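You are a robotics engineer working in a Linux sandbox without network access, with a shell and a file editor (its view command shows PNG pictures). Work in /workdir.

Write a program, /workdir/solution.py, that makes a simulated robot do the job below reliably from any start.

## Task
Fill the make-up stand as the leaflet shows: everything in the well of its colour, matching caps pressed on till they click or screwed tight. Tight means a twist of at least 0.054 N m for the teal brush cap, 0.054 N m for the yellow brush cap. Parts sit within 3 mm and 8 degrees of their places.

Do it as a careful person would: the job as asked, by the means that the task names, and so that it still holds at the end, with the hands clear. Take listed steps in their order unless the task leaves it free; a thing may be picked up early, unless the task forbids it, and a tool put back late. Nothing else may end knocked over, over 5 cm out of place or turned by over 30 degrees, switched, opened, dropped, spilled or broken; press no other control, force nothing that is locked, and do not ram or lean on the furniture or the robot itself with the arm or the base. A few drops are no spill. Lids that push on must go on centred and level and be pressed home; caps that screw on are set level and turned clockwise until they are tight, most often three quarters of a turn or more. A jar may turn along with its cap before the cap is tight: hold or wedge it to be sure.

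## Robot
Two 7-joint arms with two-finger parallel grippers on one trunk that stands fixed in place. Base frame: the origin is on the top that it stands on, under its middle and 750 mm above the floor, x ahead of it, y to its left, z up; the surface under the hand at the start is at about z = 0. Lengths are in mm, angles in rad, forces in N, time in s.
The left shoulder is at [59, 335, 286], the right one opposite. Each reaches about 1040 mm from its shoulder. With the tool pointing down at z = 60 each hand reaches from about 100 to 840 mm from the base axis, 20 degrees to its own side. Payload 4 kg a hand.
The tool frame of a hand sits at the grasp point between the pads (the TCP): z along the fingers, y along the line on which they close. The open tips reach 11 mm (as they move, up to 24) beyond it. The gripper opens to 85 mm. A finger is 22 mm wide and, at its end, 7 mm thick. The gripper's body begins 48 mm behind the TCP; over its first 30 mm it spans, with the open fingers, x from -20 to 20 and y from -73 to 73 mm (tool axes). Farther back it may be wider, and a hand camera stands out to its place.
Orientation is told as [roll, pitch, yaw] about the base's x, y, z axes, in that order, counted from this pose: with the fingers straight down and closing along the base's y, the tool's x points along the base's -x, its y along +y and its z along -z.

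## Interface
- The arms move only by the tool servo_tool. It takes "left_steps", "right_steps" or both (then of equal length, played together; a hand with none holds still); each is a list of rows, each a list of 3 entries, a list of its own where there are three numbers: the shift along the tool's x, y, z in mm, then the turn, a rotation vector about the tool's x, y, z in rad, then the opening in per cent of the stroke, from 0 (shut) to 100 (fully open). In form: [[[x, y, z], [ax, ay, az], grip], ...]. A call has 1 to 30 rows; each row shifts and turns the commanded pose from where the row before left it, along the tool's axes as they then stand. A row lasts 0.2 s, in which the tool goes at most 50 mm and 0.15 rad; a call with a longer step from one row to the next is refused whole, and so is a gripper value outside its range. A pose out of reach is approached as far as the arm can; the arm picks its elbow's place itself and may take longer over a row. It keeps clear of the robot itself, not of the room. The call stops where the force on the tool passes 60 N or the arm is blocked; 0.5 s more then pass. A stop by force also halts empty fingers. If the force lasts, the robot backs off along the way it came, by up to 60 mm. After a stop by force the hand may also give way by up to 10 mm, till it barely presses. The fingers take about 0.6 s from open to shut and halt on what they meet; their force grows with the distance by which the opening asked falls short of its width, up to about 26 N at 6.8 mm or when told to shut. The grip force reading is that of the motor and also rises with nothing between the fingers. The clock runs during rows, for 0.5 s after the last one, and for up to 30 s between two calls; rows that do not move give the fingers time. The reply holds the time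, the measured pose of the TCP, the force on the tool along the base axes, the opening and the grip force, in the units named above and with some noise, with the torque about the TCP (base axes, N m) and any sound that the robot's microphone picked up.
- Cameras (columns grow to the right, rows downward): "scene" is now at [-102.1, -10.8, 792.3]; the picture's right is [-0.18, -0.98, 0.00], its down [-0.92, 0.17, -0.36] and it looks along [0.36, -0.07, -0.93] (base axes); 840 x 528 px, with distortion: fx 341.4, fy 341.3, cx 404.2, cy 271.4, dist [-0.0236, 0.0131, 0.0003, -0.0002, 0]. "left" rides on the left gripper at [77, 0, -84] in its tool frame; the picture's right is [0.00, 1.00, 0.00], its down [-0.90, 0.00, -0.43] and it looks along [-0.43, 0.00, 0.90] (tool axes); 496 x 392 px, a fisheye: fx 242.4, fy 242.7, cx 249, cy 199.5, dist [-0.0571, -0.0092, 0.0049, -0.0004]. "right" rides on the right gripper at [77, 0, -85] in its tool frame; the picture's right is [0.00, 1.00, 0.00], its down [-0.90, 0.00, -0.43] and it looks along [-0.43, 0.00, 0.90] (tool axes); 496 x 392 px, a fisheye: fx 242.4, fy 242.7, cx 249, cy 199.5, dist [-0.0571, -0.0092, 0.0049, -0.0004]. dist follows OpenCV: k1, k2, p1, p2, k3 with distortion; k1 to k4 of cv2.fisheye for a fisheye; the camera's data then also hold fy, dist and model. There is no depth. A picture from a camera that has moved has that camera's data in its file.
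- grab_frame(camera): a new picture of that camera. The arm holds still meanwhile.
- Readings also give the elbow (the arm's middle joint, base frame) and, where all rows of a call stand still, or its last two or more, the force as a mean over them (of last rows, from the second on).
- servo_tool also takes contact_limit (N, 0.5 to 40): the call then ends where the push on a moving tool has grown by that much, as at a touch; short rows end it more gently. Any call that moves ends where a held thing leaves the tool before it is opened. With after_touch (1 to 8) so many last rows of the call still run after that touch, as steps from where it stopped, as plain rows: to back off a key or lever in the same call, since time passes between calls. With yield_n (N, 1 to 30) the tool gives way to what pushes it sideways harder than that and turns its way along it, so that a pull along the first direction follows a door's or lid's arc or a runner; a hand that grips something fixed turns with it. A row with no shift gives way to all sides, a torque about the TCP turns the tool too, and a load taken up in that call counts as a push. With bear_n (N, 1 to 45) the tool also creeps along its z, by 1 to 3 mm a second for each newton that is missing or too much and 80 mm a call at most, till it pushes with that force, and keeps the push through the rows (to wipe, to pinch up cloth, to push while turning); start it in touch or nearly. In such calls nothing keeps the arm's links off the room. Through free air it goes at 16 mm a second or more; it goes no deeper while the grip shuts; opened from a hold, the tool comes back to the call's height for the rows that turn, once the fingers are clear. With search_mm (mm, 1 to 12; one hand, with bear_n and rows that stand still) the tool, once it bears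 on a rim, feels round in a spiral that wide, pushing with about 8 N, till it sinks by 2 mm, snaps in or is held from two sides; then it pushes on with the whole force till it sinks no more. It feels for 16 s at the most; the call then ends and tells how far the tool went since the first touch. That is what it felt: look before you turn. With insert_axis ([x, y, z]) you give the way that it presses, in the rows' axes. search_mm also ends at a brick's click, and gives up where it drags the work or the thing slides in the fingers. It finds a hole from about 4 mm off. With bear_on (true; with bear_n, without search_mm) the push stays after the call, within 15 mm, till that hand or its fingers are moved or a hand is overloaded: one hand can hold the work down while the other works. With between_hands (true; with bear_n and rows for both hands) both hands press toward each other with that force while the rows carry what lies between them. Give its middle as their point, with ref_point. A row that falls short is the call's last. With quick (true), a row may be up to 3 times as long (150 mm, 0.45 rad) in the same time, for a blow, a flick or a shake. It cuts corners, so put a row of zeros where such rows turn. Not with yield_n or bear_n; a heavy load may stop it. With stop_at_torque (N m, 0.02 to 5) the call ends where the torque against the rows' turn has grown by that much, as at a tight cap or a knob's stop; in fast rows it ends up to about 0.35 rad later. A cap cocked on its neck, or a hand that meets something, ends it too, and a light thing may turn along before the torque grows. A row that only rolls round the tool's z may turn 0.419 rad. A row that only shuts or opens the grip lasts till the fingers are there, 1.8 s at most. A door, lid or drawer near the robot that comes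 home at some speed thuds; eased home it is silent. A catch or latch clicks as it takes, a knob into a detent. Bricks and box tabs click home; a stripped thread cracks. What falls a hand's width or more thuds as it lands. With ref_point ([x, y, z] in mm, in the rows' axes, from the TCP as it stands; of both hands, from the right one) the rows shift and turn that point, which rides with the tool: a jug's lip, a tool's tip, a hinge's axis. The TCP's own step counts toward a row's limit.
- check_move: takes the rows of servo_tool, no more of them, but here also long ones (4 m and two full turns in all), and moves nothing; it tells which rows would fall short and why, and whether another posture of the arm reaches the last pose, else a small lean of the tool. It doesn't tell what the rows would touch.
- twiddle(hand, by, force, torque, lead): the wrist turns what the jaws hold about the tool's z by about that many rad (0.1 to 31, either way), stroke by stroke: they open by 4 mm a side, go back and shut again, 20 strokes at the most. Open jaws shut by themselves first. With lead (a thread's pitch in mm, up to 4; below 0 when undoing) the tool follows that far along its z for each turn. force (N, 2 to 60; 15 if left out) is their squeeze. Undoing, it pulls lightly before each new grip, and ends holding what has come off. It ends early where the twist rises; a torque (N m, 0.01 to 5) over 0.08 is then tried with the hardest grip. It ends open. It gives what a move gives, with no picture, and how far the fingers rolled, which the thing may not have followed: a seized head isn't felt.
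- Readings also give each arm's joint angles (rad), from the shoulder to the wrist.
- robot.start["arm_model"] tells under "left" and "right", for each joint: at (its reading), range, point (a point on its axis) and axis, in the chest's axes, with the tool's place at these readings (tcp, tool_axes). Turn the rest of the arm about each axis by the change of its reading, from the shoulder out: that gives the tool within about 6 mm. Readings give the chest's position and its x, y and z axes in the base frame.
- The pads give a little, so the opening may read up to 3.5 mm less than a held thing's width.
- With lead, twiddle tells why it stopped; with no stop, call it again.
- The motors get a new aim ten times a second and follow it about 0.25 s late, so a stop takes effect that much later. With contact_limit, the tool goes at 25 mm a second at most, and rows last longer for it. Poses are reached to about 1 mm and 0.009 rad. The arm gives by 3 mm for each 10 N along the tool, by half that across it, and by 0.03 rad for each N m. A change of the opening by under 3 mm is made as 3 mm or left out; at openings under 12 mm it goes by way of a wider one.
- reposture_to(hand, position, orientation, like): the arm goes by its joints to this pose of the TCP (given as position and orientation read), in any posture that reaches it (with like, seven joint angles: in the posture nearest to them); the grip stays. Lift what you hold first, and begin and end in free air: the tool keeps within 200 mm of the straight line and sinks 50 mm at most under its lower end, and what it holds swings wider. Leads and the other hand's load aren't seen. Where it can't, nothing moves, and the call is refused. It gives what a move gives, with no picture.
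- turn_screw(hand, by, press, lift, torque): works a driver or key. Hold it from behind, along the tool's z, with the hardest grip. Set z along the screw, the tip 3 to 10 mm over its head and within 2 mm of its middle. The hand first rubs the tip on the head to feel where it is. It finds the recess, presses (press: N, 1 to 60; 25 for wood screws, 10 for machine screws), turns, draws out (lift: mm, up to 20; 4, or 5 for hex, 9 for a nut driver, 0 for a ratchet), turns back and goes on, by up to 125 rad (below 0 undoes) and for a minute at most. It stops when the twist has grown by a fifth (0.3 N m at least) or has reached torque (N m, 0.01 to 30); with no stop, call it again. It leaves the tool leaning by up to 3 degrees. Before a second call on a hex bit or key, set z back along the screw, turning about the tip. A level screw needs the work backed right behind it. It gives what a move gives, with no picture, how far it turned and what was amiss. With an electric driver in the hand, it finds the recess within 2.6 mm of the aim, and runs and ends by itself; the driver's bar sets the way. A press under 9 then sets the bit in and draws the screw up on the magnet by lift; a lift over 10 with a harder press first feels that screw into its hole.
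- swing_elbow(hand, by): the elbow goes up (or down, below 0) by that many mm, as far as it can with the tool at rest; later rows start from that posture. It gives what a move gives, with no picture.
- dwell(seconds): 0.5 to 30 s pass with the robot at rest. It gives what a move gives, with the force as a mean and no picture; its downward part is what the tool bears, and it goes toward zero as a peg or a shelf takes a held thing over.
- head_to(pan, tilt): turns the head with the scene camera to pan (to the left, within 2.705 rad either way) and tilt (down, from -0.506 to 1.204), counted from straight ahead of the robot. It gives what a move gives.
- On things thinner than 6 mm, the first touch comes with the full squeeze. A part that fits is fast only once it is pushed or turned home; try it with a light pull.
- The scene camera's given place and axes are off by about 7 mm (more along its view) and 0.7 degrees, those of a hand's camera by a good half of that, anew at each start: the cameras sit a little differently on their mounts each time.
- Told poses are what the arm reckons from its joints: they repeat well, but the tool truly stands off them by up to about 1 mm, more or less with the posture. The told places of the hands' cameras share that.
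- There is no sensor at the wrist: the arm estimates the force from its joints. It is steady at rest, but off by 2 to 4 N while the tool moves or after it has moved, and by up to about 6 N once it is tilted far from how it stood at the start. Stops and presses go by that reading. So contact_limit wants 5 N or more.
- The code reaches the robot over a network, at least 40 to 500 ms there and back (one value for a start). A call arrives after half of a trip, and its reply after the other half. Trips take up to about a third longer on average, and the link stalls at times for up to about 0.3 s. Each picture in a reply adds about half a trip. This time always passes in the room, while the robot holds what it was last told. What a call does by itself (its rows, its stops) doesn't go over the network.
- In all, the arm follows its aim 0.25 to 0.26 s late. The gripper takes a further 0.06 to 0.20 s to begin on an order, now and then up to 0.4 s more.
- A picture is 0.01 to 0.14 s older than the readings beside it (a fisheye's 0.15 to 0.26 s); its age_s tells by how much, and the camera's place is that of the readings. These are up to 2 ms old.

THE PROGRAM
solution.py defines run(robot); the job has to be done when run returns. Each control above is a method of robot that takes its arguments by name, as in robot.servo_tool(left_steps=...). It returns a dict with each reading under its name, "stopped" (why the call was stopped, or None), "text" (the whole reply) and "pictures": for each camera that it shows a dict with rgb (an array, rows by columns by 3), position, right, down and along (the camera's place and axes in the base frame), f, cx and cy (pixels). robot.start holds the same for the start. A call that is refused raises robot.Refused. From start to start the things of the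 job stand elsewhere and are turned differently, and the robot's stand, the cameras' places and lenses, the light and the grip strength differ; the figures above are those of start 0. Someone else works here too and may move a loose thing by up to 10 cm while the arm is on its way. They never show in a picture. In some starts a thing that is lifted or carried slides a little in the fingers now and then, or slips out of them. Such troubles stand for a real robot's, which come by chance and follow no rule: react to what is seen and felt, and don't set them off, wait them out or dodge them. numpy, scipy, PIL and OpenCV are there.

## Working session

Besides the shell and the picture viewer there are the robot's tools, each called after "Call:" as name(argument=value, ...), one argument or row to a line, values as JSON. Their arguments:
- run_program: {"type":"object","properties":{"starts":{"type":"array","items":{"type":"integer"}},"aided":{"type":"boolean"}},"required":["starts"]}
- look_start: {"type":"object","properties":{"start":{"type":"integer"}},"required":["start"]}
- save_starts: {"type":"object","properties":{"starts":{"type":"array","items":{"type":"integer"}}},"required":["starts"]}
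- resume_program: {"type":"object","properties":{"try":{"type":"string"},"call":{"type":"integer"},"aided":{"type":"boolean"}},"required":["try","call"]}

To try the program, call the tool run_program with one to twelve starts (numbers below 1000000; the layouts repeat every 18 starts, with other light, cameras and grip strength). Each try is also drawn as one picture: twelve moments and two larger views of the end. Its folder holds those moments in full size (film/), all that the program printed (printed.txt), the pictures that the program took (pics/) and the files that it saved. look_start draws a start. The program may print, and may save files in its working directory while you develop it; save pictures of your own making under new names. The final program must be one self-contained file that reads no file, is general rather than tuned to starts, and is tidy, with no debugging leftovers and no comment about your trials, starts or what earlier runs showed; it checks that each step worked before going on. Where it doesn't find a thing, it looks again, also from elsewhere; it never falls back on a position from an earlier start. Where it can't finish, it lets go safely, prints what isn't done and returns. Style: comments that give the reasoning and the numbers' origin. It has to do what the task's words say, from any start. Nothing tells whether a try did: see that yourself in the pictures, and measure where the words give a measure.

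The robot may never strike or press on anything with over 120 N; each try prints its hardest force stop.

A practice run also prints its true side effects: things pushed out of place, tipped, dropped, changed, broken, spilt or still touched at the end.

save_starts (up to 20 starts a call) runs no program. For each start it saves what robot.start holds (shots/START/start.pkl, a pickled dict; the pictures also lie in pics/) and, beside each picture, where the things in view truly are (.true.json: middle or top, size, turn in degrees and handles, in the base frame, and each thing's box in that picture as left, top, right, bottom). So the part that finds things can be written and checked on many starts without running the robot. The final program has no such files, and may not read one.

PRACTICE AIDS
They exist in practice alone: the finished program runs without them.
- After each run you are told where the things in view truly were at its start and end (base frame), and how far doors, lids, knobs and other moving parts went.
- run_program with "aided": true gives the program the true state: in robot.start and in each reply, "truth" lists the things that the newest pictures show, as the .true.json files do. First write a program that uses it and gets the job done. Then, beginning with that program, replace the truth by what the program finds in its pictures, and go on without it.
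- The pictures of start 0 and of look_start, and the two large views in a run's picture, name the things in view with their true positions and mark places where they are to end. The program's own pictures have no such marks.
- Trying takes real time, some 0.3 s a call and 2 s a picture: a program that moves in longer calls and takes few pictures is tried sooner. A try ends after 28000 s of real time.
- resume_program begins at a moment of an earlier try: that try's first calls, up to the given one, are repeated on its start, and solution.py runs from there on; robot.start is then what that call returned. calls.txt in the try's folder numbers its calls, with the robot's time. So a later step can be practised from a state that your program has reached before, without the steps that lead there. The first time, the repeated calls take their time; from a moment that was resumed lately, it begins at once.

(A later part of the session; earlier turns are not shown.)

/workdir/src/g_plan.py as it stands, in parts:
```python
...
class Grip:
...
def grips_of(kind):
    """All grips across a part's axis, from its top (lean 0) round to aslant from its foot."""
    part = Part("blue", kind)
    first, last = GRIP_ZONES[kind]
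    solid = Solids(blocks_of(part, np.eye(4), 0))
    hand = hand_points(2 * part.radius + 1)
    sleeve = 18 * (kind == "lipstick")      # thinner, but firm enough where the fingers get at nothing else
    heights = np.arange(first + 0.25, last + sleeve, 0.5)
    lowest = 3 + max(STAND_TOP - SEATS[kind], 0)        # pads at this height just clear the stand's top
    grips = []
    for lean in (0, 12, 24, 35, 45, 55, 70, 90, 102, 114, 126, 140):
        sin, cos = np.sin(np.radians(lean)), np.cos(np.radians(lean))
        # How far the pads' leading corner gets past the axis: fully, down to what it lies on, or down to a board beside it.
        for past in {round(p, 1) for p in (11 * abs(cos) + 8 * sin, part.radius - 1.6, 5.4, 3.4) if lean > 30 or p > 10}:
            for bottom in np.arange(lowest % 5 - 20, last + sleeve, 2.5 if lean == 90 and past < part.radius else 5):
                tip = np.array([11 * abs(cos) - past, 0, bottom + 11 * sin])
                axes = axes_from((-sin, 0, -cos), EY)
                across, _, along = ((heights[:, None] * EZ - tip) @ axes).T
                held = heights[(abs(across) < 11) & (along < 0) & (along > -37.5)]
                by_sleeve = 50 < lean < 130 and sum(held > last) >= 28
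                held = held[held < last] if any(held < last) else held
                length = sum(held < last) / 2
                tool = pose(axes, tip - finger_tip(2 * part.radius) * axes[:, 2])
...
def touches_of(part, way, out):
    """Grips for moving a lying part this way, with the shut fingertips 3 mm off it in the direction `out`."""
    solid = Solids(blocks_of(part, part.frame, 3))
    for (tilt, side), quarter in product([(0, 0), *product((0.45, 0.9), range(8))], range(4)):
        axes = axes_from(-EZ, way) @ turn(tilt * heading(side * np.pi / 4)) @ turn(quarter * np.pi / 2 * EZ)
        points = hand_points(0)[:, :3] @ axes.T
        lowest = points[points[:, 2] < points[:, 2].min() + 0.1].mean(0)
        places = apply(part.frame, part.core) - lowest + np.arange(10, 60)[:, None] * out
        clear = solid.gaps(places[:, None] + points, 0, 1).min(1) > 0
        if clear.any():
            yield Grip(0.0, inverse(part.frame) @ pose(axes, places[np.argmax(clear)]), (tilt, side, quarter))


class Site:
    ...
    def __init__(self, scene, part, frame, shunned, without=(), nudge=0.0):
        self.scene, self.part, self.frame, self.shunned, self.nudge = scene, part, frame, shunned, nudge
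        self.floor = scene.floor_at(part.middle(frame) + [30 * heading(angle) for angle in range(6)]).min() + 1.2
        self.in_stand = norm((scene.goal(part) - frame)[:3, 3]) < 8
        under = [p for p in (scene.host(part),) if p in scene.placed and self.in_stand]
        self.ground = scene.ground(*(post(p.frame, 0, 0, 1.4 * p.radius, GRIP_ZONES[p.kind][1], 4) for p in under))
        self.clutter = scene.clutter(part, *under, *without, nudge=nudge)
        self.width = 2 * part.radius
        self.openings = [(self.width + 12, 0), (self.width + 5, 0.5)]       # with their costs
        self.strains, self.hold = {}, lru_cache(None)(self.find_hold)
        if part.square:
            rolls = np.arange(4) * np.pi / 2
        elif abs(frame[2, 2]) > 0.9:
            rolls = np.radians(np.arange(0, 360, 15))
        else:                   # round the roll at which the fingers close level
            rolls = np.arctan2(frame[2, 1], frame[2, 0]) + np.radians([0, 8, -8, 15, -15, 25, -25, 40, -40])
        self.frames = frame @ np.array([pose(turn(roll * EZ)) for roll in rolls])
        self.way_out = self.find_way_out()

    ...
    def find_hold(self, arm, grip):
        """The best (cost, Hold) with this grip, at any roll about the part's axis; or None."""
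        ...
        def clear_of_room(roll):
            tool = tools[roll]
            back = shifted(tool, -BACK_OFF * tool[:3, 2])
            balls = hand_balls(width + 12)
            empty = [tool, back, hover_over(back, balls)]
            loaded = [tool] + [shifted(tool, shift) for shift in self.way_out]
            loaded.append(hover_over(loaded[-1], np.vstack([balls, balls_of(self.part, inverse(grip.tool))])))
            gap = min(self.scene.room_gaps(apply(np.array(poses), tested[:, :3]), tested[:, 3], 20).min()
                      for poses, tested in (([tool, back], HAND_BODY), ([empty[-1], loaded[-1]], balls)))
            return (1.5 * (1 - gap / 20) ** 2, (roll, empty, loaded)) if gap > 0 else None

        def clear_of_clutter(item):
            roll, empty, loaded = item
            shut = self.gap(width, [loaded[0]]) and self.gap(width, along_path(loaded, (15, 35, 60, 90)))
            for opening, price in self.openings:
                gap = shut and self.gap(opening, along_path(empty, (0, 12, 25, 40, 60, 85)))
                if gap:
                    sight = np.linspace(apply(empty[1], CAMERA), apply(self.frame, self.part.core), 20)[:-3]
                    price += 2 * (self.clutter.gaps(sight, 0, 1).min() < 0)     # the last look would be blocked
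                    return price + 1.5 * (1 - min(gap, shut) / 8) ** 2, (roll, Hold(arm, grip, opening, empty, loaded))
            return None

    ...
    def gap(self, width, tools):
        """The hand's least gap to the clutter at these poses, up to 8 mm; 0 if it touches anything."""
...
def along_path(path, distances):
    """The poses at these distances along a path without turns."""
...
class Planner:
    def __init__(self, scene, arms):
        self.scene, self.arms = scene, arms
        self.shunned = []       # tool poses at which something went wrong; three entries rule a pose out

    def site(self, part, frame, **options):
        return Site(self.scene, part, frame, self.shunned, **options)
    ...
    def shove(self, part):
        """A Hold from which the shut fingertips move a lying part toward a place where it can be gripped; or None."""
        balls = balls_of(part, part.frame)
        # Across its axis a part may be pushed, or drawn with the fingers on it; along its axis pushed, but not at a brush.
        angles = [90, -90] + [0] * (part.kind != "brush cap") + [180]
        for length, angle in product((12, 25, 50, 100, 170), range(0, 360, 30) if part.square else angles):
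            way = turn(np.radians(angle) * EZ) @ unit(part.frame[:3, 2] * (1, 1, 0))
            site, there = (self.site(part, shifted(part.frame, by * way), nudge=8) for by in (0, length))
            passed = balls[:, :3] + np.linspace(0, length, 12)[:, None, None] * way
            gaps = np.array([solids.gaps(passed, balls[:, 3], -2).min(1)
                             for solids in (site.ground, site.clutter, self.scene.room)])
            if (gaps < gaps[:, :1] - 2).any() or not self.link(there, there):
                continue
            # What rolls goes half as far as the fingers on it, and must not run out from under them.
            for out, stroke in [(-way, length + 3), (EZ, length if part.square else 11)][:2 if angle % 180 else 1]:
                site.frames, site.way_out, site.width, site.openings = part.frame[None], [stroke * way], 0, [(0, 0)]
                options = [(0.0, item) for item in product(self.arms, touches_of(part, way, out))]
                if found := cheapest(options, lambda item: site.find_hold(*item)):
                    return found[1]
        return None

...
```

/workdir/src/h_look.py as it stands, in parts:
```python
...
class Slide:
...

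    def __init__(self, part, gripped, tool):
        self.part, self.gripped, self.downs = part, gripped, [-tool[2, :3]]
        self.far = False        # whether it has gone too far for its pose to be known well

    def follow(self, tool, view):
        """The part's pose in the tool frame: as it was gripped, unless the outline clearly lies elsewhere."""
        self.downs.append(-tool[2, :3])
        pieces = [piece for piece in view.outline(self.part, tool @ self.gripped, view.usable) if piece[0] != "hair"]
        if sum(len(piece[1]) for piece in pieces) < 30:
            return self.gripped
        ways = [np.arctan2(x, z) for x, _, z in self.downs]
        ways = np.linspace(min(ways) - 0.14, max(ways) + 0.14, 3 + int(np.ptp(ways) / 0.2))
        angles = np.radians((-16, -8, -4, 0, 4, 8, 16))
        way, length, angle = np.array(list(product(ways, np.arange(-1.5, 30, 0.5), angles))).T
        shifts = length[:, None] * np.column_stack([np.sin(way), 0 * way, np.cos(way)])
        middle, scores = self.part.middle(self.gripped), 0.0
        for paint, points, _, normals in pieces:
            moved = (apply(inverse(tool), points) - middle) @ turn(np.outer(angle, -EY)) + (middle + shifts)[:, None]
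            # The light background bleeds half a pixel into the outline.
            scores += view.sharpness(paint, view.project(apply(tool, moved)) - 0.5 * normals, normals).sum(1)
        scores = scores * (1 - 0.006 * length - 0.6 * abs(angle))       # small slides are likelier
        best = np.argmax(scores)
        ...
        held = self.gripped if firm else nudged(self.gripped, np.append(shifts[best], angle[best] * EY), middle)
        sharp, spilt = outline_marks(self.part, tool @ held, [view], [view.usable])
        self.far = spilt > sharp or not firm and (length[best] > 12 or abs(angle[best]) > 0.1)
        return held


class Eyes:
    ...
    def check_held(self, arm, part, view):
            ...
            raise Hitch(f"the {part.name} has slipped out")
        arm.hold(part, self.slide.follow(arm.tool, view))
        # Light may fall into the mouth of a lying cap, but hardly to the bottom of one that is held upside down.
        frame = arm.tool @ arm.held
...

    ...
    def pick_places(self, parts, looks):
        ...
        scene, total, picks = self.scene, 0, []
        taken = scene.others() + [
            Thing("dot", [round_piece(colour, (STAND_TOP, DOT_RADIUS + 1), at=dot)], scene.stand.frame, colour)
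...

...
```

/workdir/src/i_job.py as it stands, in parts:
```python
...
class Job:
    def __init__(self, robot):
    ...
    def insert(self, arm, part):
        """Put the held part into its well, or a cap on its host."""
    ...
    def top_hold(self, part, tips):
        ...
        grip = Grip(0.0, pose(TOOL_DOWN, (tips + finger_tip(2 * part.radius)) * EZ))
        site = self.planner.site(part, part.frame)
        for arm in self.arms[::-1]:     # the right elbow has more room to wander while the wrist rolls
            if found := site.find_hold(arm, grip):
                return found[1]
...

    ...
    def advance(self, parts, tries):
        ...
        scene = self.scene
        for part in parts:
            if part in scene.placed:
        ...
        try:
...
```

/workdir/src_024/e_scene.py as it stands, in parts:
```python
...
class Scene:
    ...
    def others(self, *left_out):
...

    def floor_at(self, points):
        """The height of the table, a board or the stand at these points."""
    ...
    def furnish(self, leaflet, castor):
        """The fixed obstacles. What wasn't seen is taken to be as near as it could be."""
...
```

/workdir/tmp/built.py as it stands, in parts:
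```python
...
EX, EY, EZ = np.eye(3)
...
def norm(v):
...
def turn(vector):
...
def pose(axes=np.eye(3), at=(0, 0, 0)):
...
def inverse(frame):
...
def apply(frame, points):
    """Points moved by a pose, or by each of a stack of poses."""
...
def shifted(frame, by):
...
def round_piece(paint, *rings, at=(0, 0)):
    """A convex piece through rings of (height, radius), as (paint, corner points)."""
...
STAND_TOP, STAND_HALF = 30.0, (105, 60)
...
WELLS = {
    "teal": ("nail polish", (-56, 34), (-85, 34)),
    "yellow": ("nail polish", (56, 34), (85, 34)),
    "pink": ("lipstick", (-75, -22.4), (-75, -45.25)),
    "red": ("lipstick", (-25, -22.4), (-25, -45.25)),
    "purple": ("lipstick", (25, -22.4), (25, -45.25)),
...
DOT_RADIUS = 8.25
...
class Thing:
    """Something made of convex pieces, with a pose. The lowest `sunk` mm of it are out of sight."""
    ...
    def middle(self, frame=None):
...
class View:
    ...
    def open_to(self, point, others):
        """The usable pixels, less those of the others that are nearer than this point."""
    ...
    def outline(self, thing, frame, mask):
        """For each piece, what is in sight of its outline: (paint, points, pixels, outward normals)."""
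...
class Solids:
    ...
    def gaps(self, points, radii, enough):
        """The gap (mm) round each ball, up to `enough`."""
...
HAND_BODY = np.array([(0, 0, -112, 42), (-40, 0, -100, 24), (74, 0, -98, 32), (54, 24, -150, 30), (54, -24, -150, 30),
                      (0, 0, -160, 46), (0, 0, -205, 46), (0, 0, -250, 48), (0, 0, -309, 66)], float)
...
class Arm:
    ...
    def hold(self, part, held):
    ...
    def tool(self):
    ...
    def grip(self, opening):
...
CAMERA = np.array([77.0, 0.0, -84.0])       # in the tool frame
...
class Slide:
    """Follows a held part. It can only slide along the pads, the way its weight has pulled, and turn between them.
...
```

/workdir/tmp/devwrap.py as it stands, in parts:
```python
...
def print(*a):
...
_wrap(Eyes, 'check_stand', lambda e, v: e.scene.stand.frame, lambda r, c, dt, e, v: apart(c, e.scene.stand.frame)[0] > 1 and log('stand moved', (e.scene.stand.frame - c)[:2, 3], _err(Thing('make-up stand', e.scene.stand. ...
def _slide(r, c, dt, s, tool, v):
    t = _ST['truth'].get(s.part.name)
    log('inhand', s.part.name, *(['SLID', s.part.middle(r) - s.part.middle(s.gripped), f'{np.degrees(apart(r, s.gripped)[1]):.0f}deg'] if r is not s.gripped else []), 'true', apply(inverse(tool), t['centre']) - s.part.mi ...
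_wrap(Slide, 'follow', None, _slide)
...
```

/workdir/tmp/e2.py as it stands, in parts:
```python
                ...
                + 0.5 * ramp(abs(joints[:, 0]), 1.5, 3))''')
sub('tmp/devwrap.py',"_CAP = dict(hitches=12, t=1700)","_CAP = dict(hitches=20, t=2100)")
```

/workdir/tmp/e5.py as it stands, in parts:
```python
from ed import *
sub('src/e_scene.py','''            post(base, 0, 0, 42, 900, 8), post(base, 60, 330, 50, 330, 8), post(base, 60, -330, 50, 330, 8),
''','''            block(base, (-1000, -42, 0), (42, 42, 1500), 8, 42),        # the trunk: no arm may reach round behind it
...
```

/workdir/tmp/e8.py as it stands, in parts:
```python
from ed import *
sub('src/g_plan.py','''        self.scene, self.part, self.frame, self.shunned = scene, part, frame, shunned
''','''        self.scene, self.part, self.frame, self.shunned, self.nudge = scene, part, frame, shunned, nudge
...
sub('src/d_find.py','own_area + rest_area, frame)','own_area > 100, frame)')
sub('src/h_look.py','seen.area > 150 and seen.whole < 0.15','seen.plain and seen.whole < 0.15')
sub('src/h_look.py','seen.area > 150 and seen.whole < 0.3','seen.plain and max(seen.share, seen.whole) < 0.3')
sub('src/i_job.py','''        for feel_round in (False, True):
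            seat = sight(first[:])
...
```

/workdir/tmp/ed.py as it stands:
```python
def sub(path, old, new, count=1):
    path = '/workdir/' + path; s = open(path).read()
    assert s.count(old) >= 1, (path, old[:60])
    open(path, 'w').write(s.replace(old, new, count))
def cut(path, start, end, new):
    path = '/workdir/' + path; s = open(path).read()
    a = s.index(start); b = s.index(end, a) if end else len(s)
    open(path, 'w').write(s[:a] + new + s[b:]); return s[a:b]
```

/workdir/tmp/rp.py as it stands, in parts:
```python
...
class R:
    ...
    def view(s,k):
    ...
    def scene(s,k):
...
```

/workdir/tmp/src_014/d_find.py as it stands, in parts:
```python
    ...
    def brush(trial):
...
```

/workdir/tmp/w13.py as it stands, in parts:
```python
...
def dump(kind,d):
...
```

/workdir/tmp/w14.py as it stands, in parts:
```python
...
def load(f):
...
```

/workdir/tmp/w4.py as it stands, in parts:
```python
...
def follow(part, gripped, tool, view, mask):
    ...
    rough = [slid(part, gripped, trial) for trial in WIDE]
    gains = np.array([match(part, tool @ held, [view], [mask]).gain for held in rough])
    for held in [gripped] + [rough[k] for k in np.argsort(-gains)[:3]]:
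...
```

```bash
cd /workdir/tmp; python3 - <<'E'
from ed import *
sub('src/g_plan.py','''        # How far the pads' leading corner gets past the axis: fully, down to what it lies on, or down to a board beside it.
        for past in {round(p, 1) for p in (11 * abs(cos) + 8 * sin, part.radius - 1.6, 5.4, 3.4) if lean > 30 or p > 10}:
''','''        for past in {round(depth, 1) for depth in (11 * abs(cos) + 8 * sin, *depths) if lean > 30 or depth > 10}:
''')
sub('src/g_plan.py','''    grips = []
    for lean''','''    # The pads' leading corner gets fully past the axis, or down to what the part lies on, or down to a board beside it.
    depths = [part.radius - 1.6, 5.4, 3.4] + [-3.0] * part.square       # flat sides hold even short of the axis
    grips = []
    for lean''')
sub('src/g_plan.py','''(([tool, back], HAND_BODY),''','''(([back, *loaded], HAND_BODY),''')
sub('src/g_plan.py','''            shut = self.gap(width, [loaded[0]]) and self.gap(width, along_path(loaded, (15, 35, 60, 90)))
''','''            aside = norm((loaded[-2] - loaded[0])[:3, 3])
            shut = self.gap(width, [loaded[0]]) and self.gap(width, along_path(loaded, np.arange(15, 91 + aside, 25)))
''')
sub('src/g_plan.py','''three entries rule a pose out
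''','''three entries rule a pose out
        self.shoves = []        # from where and which way parts have been shoved
''')
sub('src/g_plan.py','''            site, there = (self.site(part, shifted(part.frame, by * way)''','''            if any(norm(part.middle() - place) < 3 and way @ tried > 0.7 for place, tried in self.shoves):
                continue        # it doesn't budge that way
            site, there = (self.site(part, shifted(part.frame, by * way)''')
sub('src/g_plan.py','''site.find_hold(*item)):
                    return found[1]''','''site.find_hold(*item)):
                    self.shoves.append((part.middle(), way))
                    return found[1]''')
sub('src/i_job.py','''        site = self.planner.site(part, part.frame)
        for arm in self.arms[::-1]:''','''        site = self.planner.site(part, part.frame)
        site.openings.insert(0, (2 * part.radius + 30, 0))      # a cap that isn't seated leans by up to 13 mm
        for arm in self.arms[::-1]:''')
cut('src/h_look.py','    def __init__(self, part, gripped, tool):','        ways = [np','''    def __init__(self, part, gripped, tool):
        self.part, self.gripped, self.downs = part, gripped, [-tool[2, :3]]
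        self.far = False        # whether it has gone too far for its pose to be known well

    def follow(self, tool, held, view, mask):
        """The part's pose in the tool frame: as it was gripped, unless the outline clearly lies elsewhere.
        Where little of that shows, it stays as last `held`."""
        self.downs.append(-tool[2, :3])
        pieces = [piece for piece in view.outline(self.part, tool @ self.gripped, mask) if piece[0] != "hair"]
        if sum(len(piece[1]) for piece in pieces) < 30:
            return held
''')
sub('src/h_look.py','''tool @ held, [view], [view.usable])''','''tool @ held, [view], [mask])''')
sub('src/h_look.py','''        arm.hold(part, self.slide.follow(arm.tool, view))
''','''        alike = [thing for thing in self.scene.others() + self.scene.dots() if thing.colour == part.colour]
        arm.hold(part, self.slide.follow(arm.tool, arm.held, view, view.open_to(None, alike)))
''')
cut('src/h_look.py','        taken = scene.others() + [','        for part in parts:','''        taken = scene.others() + scene.dots()
''')
sub('src/e_scene.py','''    def floor_at(''','''    def dots(self):
        return [Thing("dot", [round_piece(colour, (STAND_TOP, DOT_RADIUS + 1), at=dot)], self.stand.frame, colour)
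                for colour, (_, _, dot) in WELLS.items()]

    def floor_at(''')
sub('tmp/devwrap.py','def _slide(r, c, dt, s, tool, v):','def _slide(r, c, dt, s, tool, *v):')
sub('tmp/devwrap.py',"s.part.middle(s.gripped) if t else '')","s.part.middle(s.gripped) if t else '', t and t['tilt'])")
E
cat > mk.py <<'E'
"""mk.py run:t:part -> stuck_<run>.pkl"""
from rp import *
import re
for a in sys.argv[1:]:
    run,t,n=a.split(':');r=R(run);k=next(k for k,e in enumerate(r.P) if e['t']>float(t)+.5);sc=r.scene(k);Rm=pickle.load(open(f"room{int(run.split('start')[1])%18}.pkl",'rb'))
    sc.furnish(*Rm[:2]);sc.cloth=Rm[2];p=sc.by[n.replace('_',' ')]
    for q in sc.parts: q.pointing=1.
    print(p.frame[:3]);pickle.dump((sc,[p],None),open(f'stuck_{run}.pkl','wb'))
E
python3 mk.py 025_start5:421.4:teal_nail_polish 024_start7:800:purple_lipstick; python3 w18.py 025_start5 024_start7 & python3 mc.py 3,1,68; wait; python3 draw.py m3 m1 m68 025_start5
```

```text
[[  0.19   0.52  -0.83 273.23]
 [ -0.36  -0.75  -0.55 329.86]
 [ -0.91   0.41   0.04  24.28]]
[[  0.    -0.29  -0.96 325.27]
 [ -0.    -0.96   0.29 267.21]
 [ -1.    -0.    -0.    17.51]]
025_start5 teal nail polish [252.4 316.1  25.4] 10 None
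3 purple lipstick cap [ 243.8 -195.    10. ] False shoves 0 12
1 purple lipstick [225.7  49.6   9.5] False shoves 0 36
68 purple lipstick [217.1 109.2   9.5] False shoves 0 27
3 stuck 3,1,68 shoved 0 poor grips 0 cpu 75
024_start7 purple lipstick [290.8 277.5  17.5] 36 ('left', (102, 0), np.float64(24.0), False, array([  0.,   0., 140.]))
```

View /workdir/tmp/o.png

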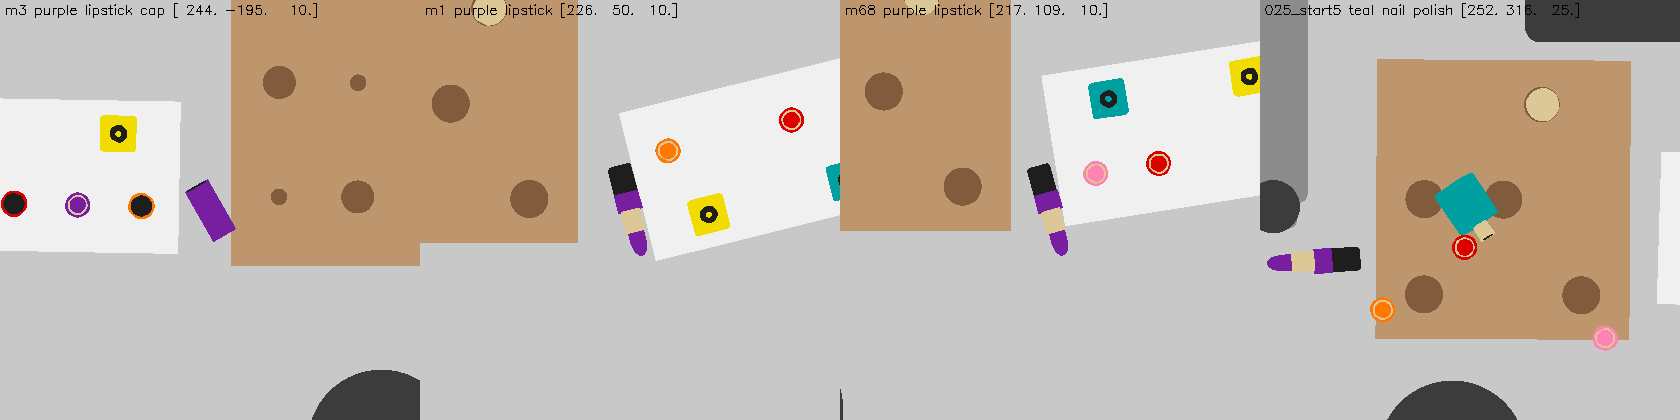

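```bash
cd /workdir/tmp; python3 - <<'E'
from ed import *
sub('src/g_plan.py','''        places = apply(part.frame, part.core) - lowest + np.arange(10, 60)[:, None] * out
        clear = solid.gaps(places[:, None] + points, 0, 1).min(1) > 0
        if clear.any():
            yield Grip(0.0, inverse(part.frame) @ pose(axes, places[np.argmax(clear)]), (tilt, side, quarter))
''','''        for aside in (0, 7, -7):        # off the middle they keep clear of a wall beside the part
            places = apply(part.frame, part.core) + aside * np.cross(EZ, way) - lowest + np.arange(10, 60)[:, None] * out
            clear = solid.gaps(places[:, None] + points, 0, 1).min(1) > 0
            if clear.any():
                tool = inverse(part.frame) @ pose(axes, places[np.argmax(clear)])
                yield Grip(abs(aside) / 4, tool, (tilt, side, quarter))
''')
sub('src/g_plan.py','''options = [(0.0, item) for item in product(self.arms, touches_of(part, way, out))]''','''options = [(grip.cost, (arm, grip)) for grip in touches_of(part, way, out) for arm in self.arms]''')
cut('src/g_plan.py','        # Across its axis a part may be pushed','            way = turn(','''        # Across its axis a part may be pushed, or drawn with the fingers on it; endways pushed, but not at a brush.
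        angles = [90, -90, 180, 150, -150] + [0, 30, -30] * (part.kind != "brush cap") + [60, -60, 120, -120] * part.square
        for length, angle in product((12, 25, 50, 100, 170), sorted(angles, key=lambda a: (a % 90 > 0, a == 180))):
''')
sub('src/g_plan.py','''[:2 if angle % 180 else 1]:''','''[:1 + (30 < abs(angle) < 150)]:''')
sub('src/g_plan.py','''        if part.square:
            rolls = np.arange(4) * np.pi / 2
''','''        if part.square:         # where need be, the pads turn it square to themselves
            rolls = np.add.outer((0, 0.25, -0.25) if nudge else (0,), np.arange(4) * np.pi / 2).ravel()
''')
E
python3 w18.py 025_start5 & python3 mc.py 3,1,68; wait
```

```text
025_start5 teal nail polish [252.4 316.1  25.4] 11 ('right', (0.9, 3, 1), 0, True, array([44.2, 29.3,  0. ]))
025_start5 teal nail polish [294.1 343.7  25.4] 5 ('right', (70, 1), np.float64(40.0), False, array([  0. ,   0. , 138.6]))
1 purple lipstick [225.7  49.6   9.5] True shoves 1 56
68 purple lipstick [217.1 109.2   9.5] True shoves 1 72
3 stuck  shoved 3 poor grips 1 cpu 156
```

```bash
cd /workdir/tmp; cat > v4.py <<'E'
from rp import *
import multiprocessing as mp
cv2.setNumThreads(1)
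def one(name):
    r=R(name);out=[];sl=None
    for k,e in enumerate(r.P):
        if e['held'] is None:
            if 'approach' in e.get('who',()): sl=None
            continue
        if e['width'][e['cam']]<3 or not e.get('truth'): continue
        sc=r.scene(k);p=sc.by[e['part']];p.sunk=None;tool=e['tool'][e['cam']];T={t['name']:t for t in e['truth']}
        if sl is None: sl=Slide(p,e['held'],r.P[k-1]['tool'][e['cam']]);held=e['held']
        v=r.view(k);m=v.open_to(None,[t for t in sc.others()+sc.dots() if t.colour==p.colour])
        held=sl.follow(tool,held,v,m)
        if p.name in T:
            c=np.array(T[p.name]['centre']);tilt=lambda h:np.degrees(np.arccos(np.clip((tool@h)[2,2],-1,1)))
            out.append((name,int(e['t']),p.name,held is not sl.gripped,sl.far,p.middle(tool@sl.gripped)-c,p.middle(tool@held)-c,round(tilt(sl.gripped)),round(tilt(held)),T[p.name]['tilt'],round(float(apply(inverse(sl.gripped),CAMERA)[2]))))
    return out
if __name__=='__main__':
    names=[f.split('/')[-2] for f in sorted(glob.glob('/workdir/runs/02*/pics.pkl'))]
    with mp.Pool(2) as P: D=sum(P.map(one,names),[])
    print(len(D))
    for d in D:
        if d[3] or d[4] or norm(d[5])>4.5: print(d[0][1:3]+d[0][9:].rjust(3),d[1],d[2][-12:],'SLID'*d[3],'FAR'*bool(d[4]),d[5].round().astype(int),d[6].round().astype(int),*d[7:])
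E
time python3 v4.py
```

```text
790
20  4 1681 lipstick cap SLID  [0 0 1] [-6  2 -2] 0 0 1 54
20  4 1687 lipstick cap SLID  [0 0 2] [-7  2 -2] 0 0 1 54
20  4 1751 lipstick cap SLID  [-1  1  1] [ 0  2 -3] 35 39 35 54
20  4 1755 lipstick cap SLID  [0 0 2] [ 0  0 -4] 35 35 35 54
20  4 1778 lipstick cap SLID  [1 0 0] [ 0  4 -5] 90 90 90 54
20  7 624 ink lipstick SLID FAR [-3  1 38] [-6  2 11] 0 8 3 127
20  7 628 ink lipstick SLID FAR [ 2 -1 38] [-4  2 13] 8 0 4 127
20  7 903 lipstick cap SLID  [ 2 -2 -1] [ 2 -1 -5] 0 0 177 137
20  7 907 lipstick cap SLID  [ 2 -2 -1] [ 2 -1 -5] 0 0 177 137
20  7 911 lipstick cap SLID  [ 3 -2  0] [ 2 -1 -4] 0 0 177 137
20  7 975 lipstick cap SLID  [ 0 -1 -3] [-2  2 -4] 55 55 128 137
20  7 979 lipstick cap SLID  [-2 -1 -3] [ 2  3 -6] 55 55 128 137
20  7 982 lipstick cap SLID  [-1  0 -3] [ 3 -3 -5] 55 55 128 137
20  7 995 lipstick cap SLID  [ 0  1 -2] [-2  4 -1] 90 90 93 137
20  9 358  nail polish   [12  0  0] [12  0  0] 90 90 90 -24
20  9 784 ow brush cap SLID  [ 0 -4  4] [0 1 0] 0 0 1 12
20  9 790 ow brush cap SLID  [ 1 -4  4] [1 2 0] 0 0 1 12
20  9 796 ow brush cap SLID  [ 1 -4  4] [1 1 0] 0 0 1 12
20  9 1022 red lipstick SLID FAR [ 0 -1  2] [ 0 -1 -6] 0 8 0 143
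21  3 195  nail polish SLID  [-1  1  4] [-1  0  0] 0 0 2 49
24 12 274  nail polish SLID  [ 0 -1  4] [ 0 -1  0] 90 90 92 77
24 15 166  nail polish  FAR [  0   1 -32] [  0   1 -32] 0 0 1 158
24 15 172  nail polish SLID FAR [ -2   0 -32] [ -4  -1 -32] 4 0 4 158
24  9 288 al brush cap SLID  [-1 -2  0] [-1 -1 -4] 92 96 92 26
24  9 1396 lusher brush   [ 2  0 16] [ 2  0 16] 0 0 0 168
25 13 218 al brush cap SLID FAR [ 0  0 -2] [-2  1 -5] 45 37 47 138
25 13 229 al brush cap SLID FAR [ 0  0 -2] [  0   5 -15] 45 41 47 138
25  5 758  nail polish   [-1 -2 -7] [-1 -2 -7] 90 90 69 98
real	1m18.877s
user	2m30.759s
sys	0m0.997s
```

```bash
cd /workdir && cat build.sh && wc -l src/*.py && cp -r src src_026pre && ls
```

```text
#!/bin/bash
# build.sh [dev [extra files]]
cd /workdir
{ cat src/a_kin.py; for f in src/[b-z]_*.py; do echo; echo; tail -n +2 $f; done; } > tmp/built.py
if [ "$1" = dev ]; then shift; cat tmp/built.py tmp/devwrap.py "$@" > solution.py; else cp tmp/built.py solution.py; fi
python3 -m py_compile solution.py && wc -l solution.py
   192 src/a_kin.py
   145 src/b_things.py
   302 src/c_view.py
   233 src/d_find.py
   163 src/e_scene.py
   358 src/f_arm.py
   355 src/g_plan.py
   340 src/h_look.py
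   365 src/i_job.py
  2453 total
__pycache__
build.sh
pics
runs
shots
solution.py
src
src_021
src_024
src_026pre
start0
tmp
```

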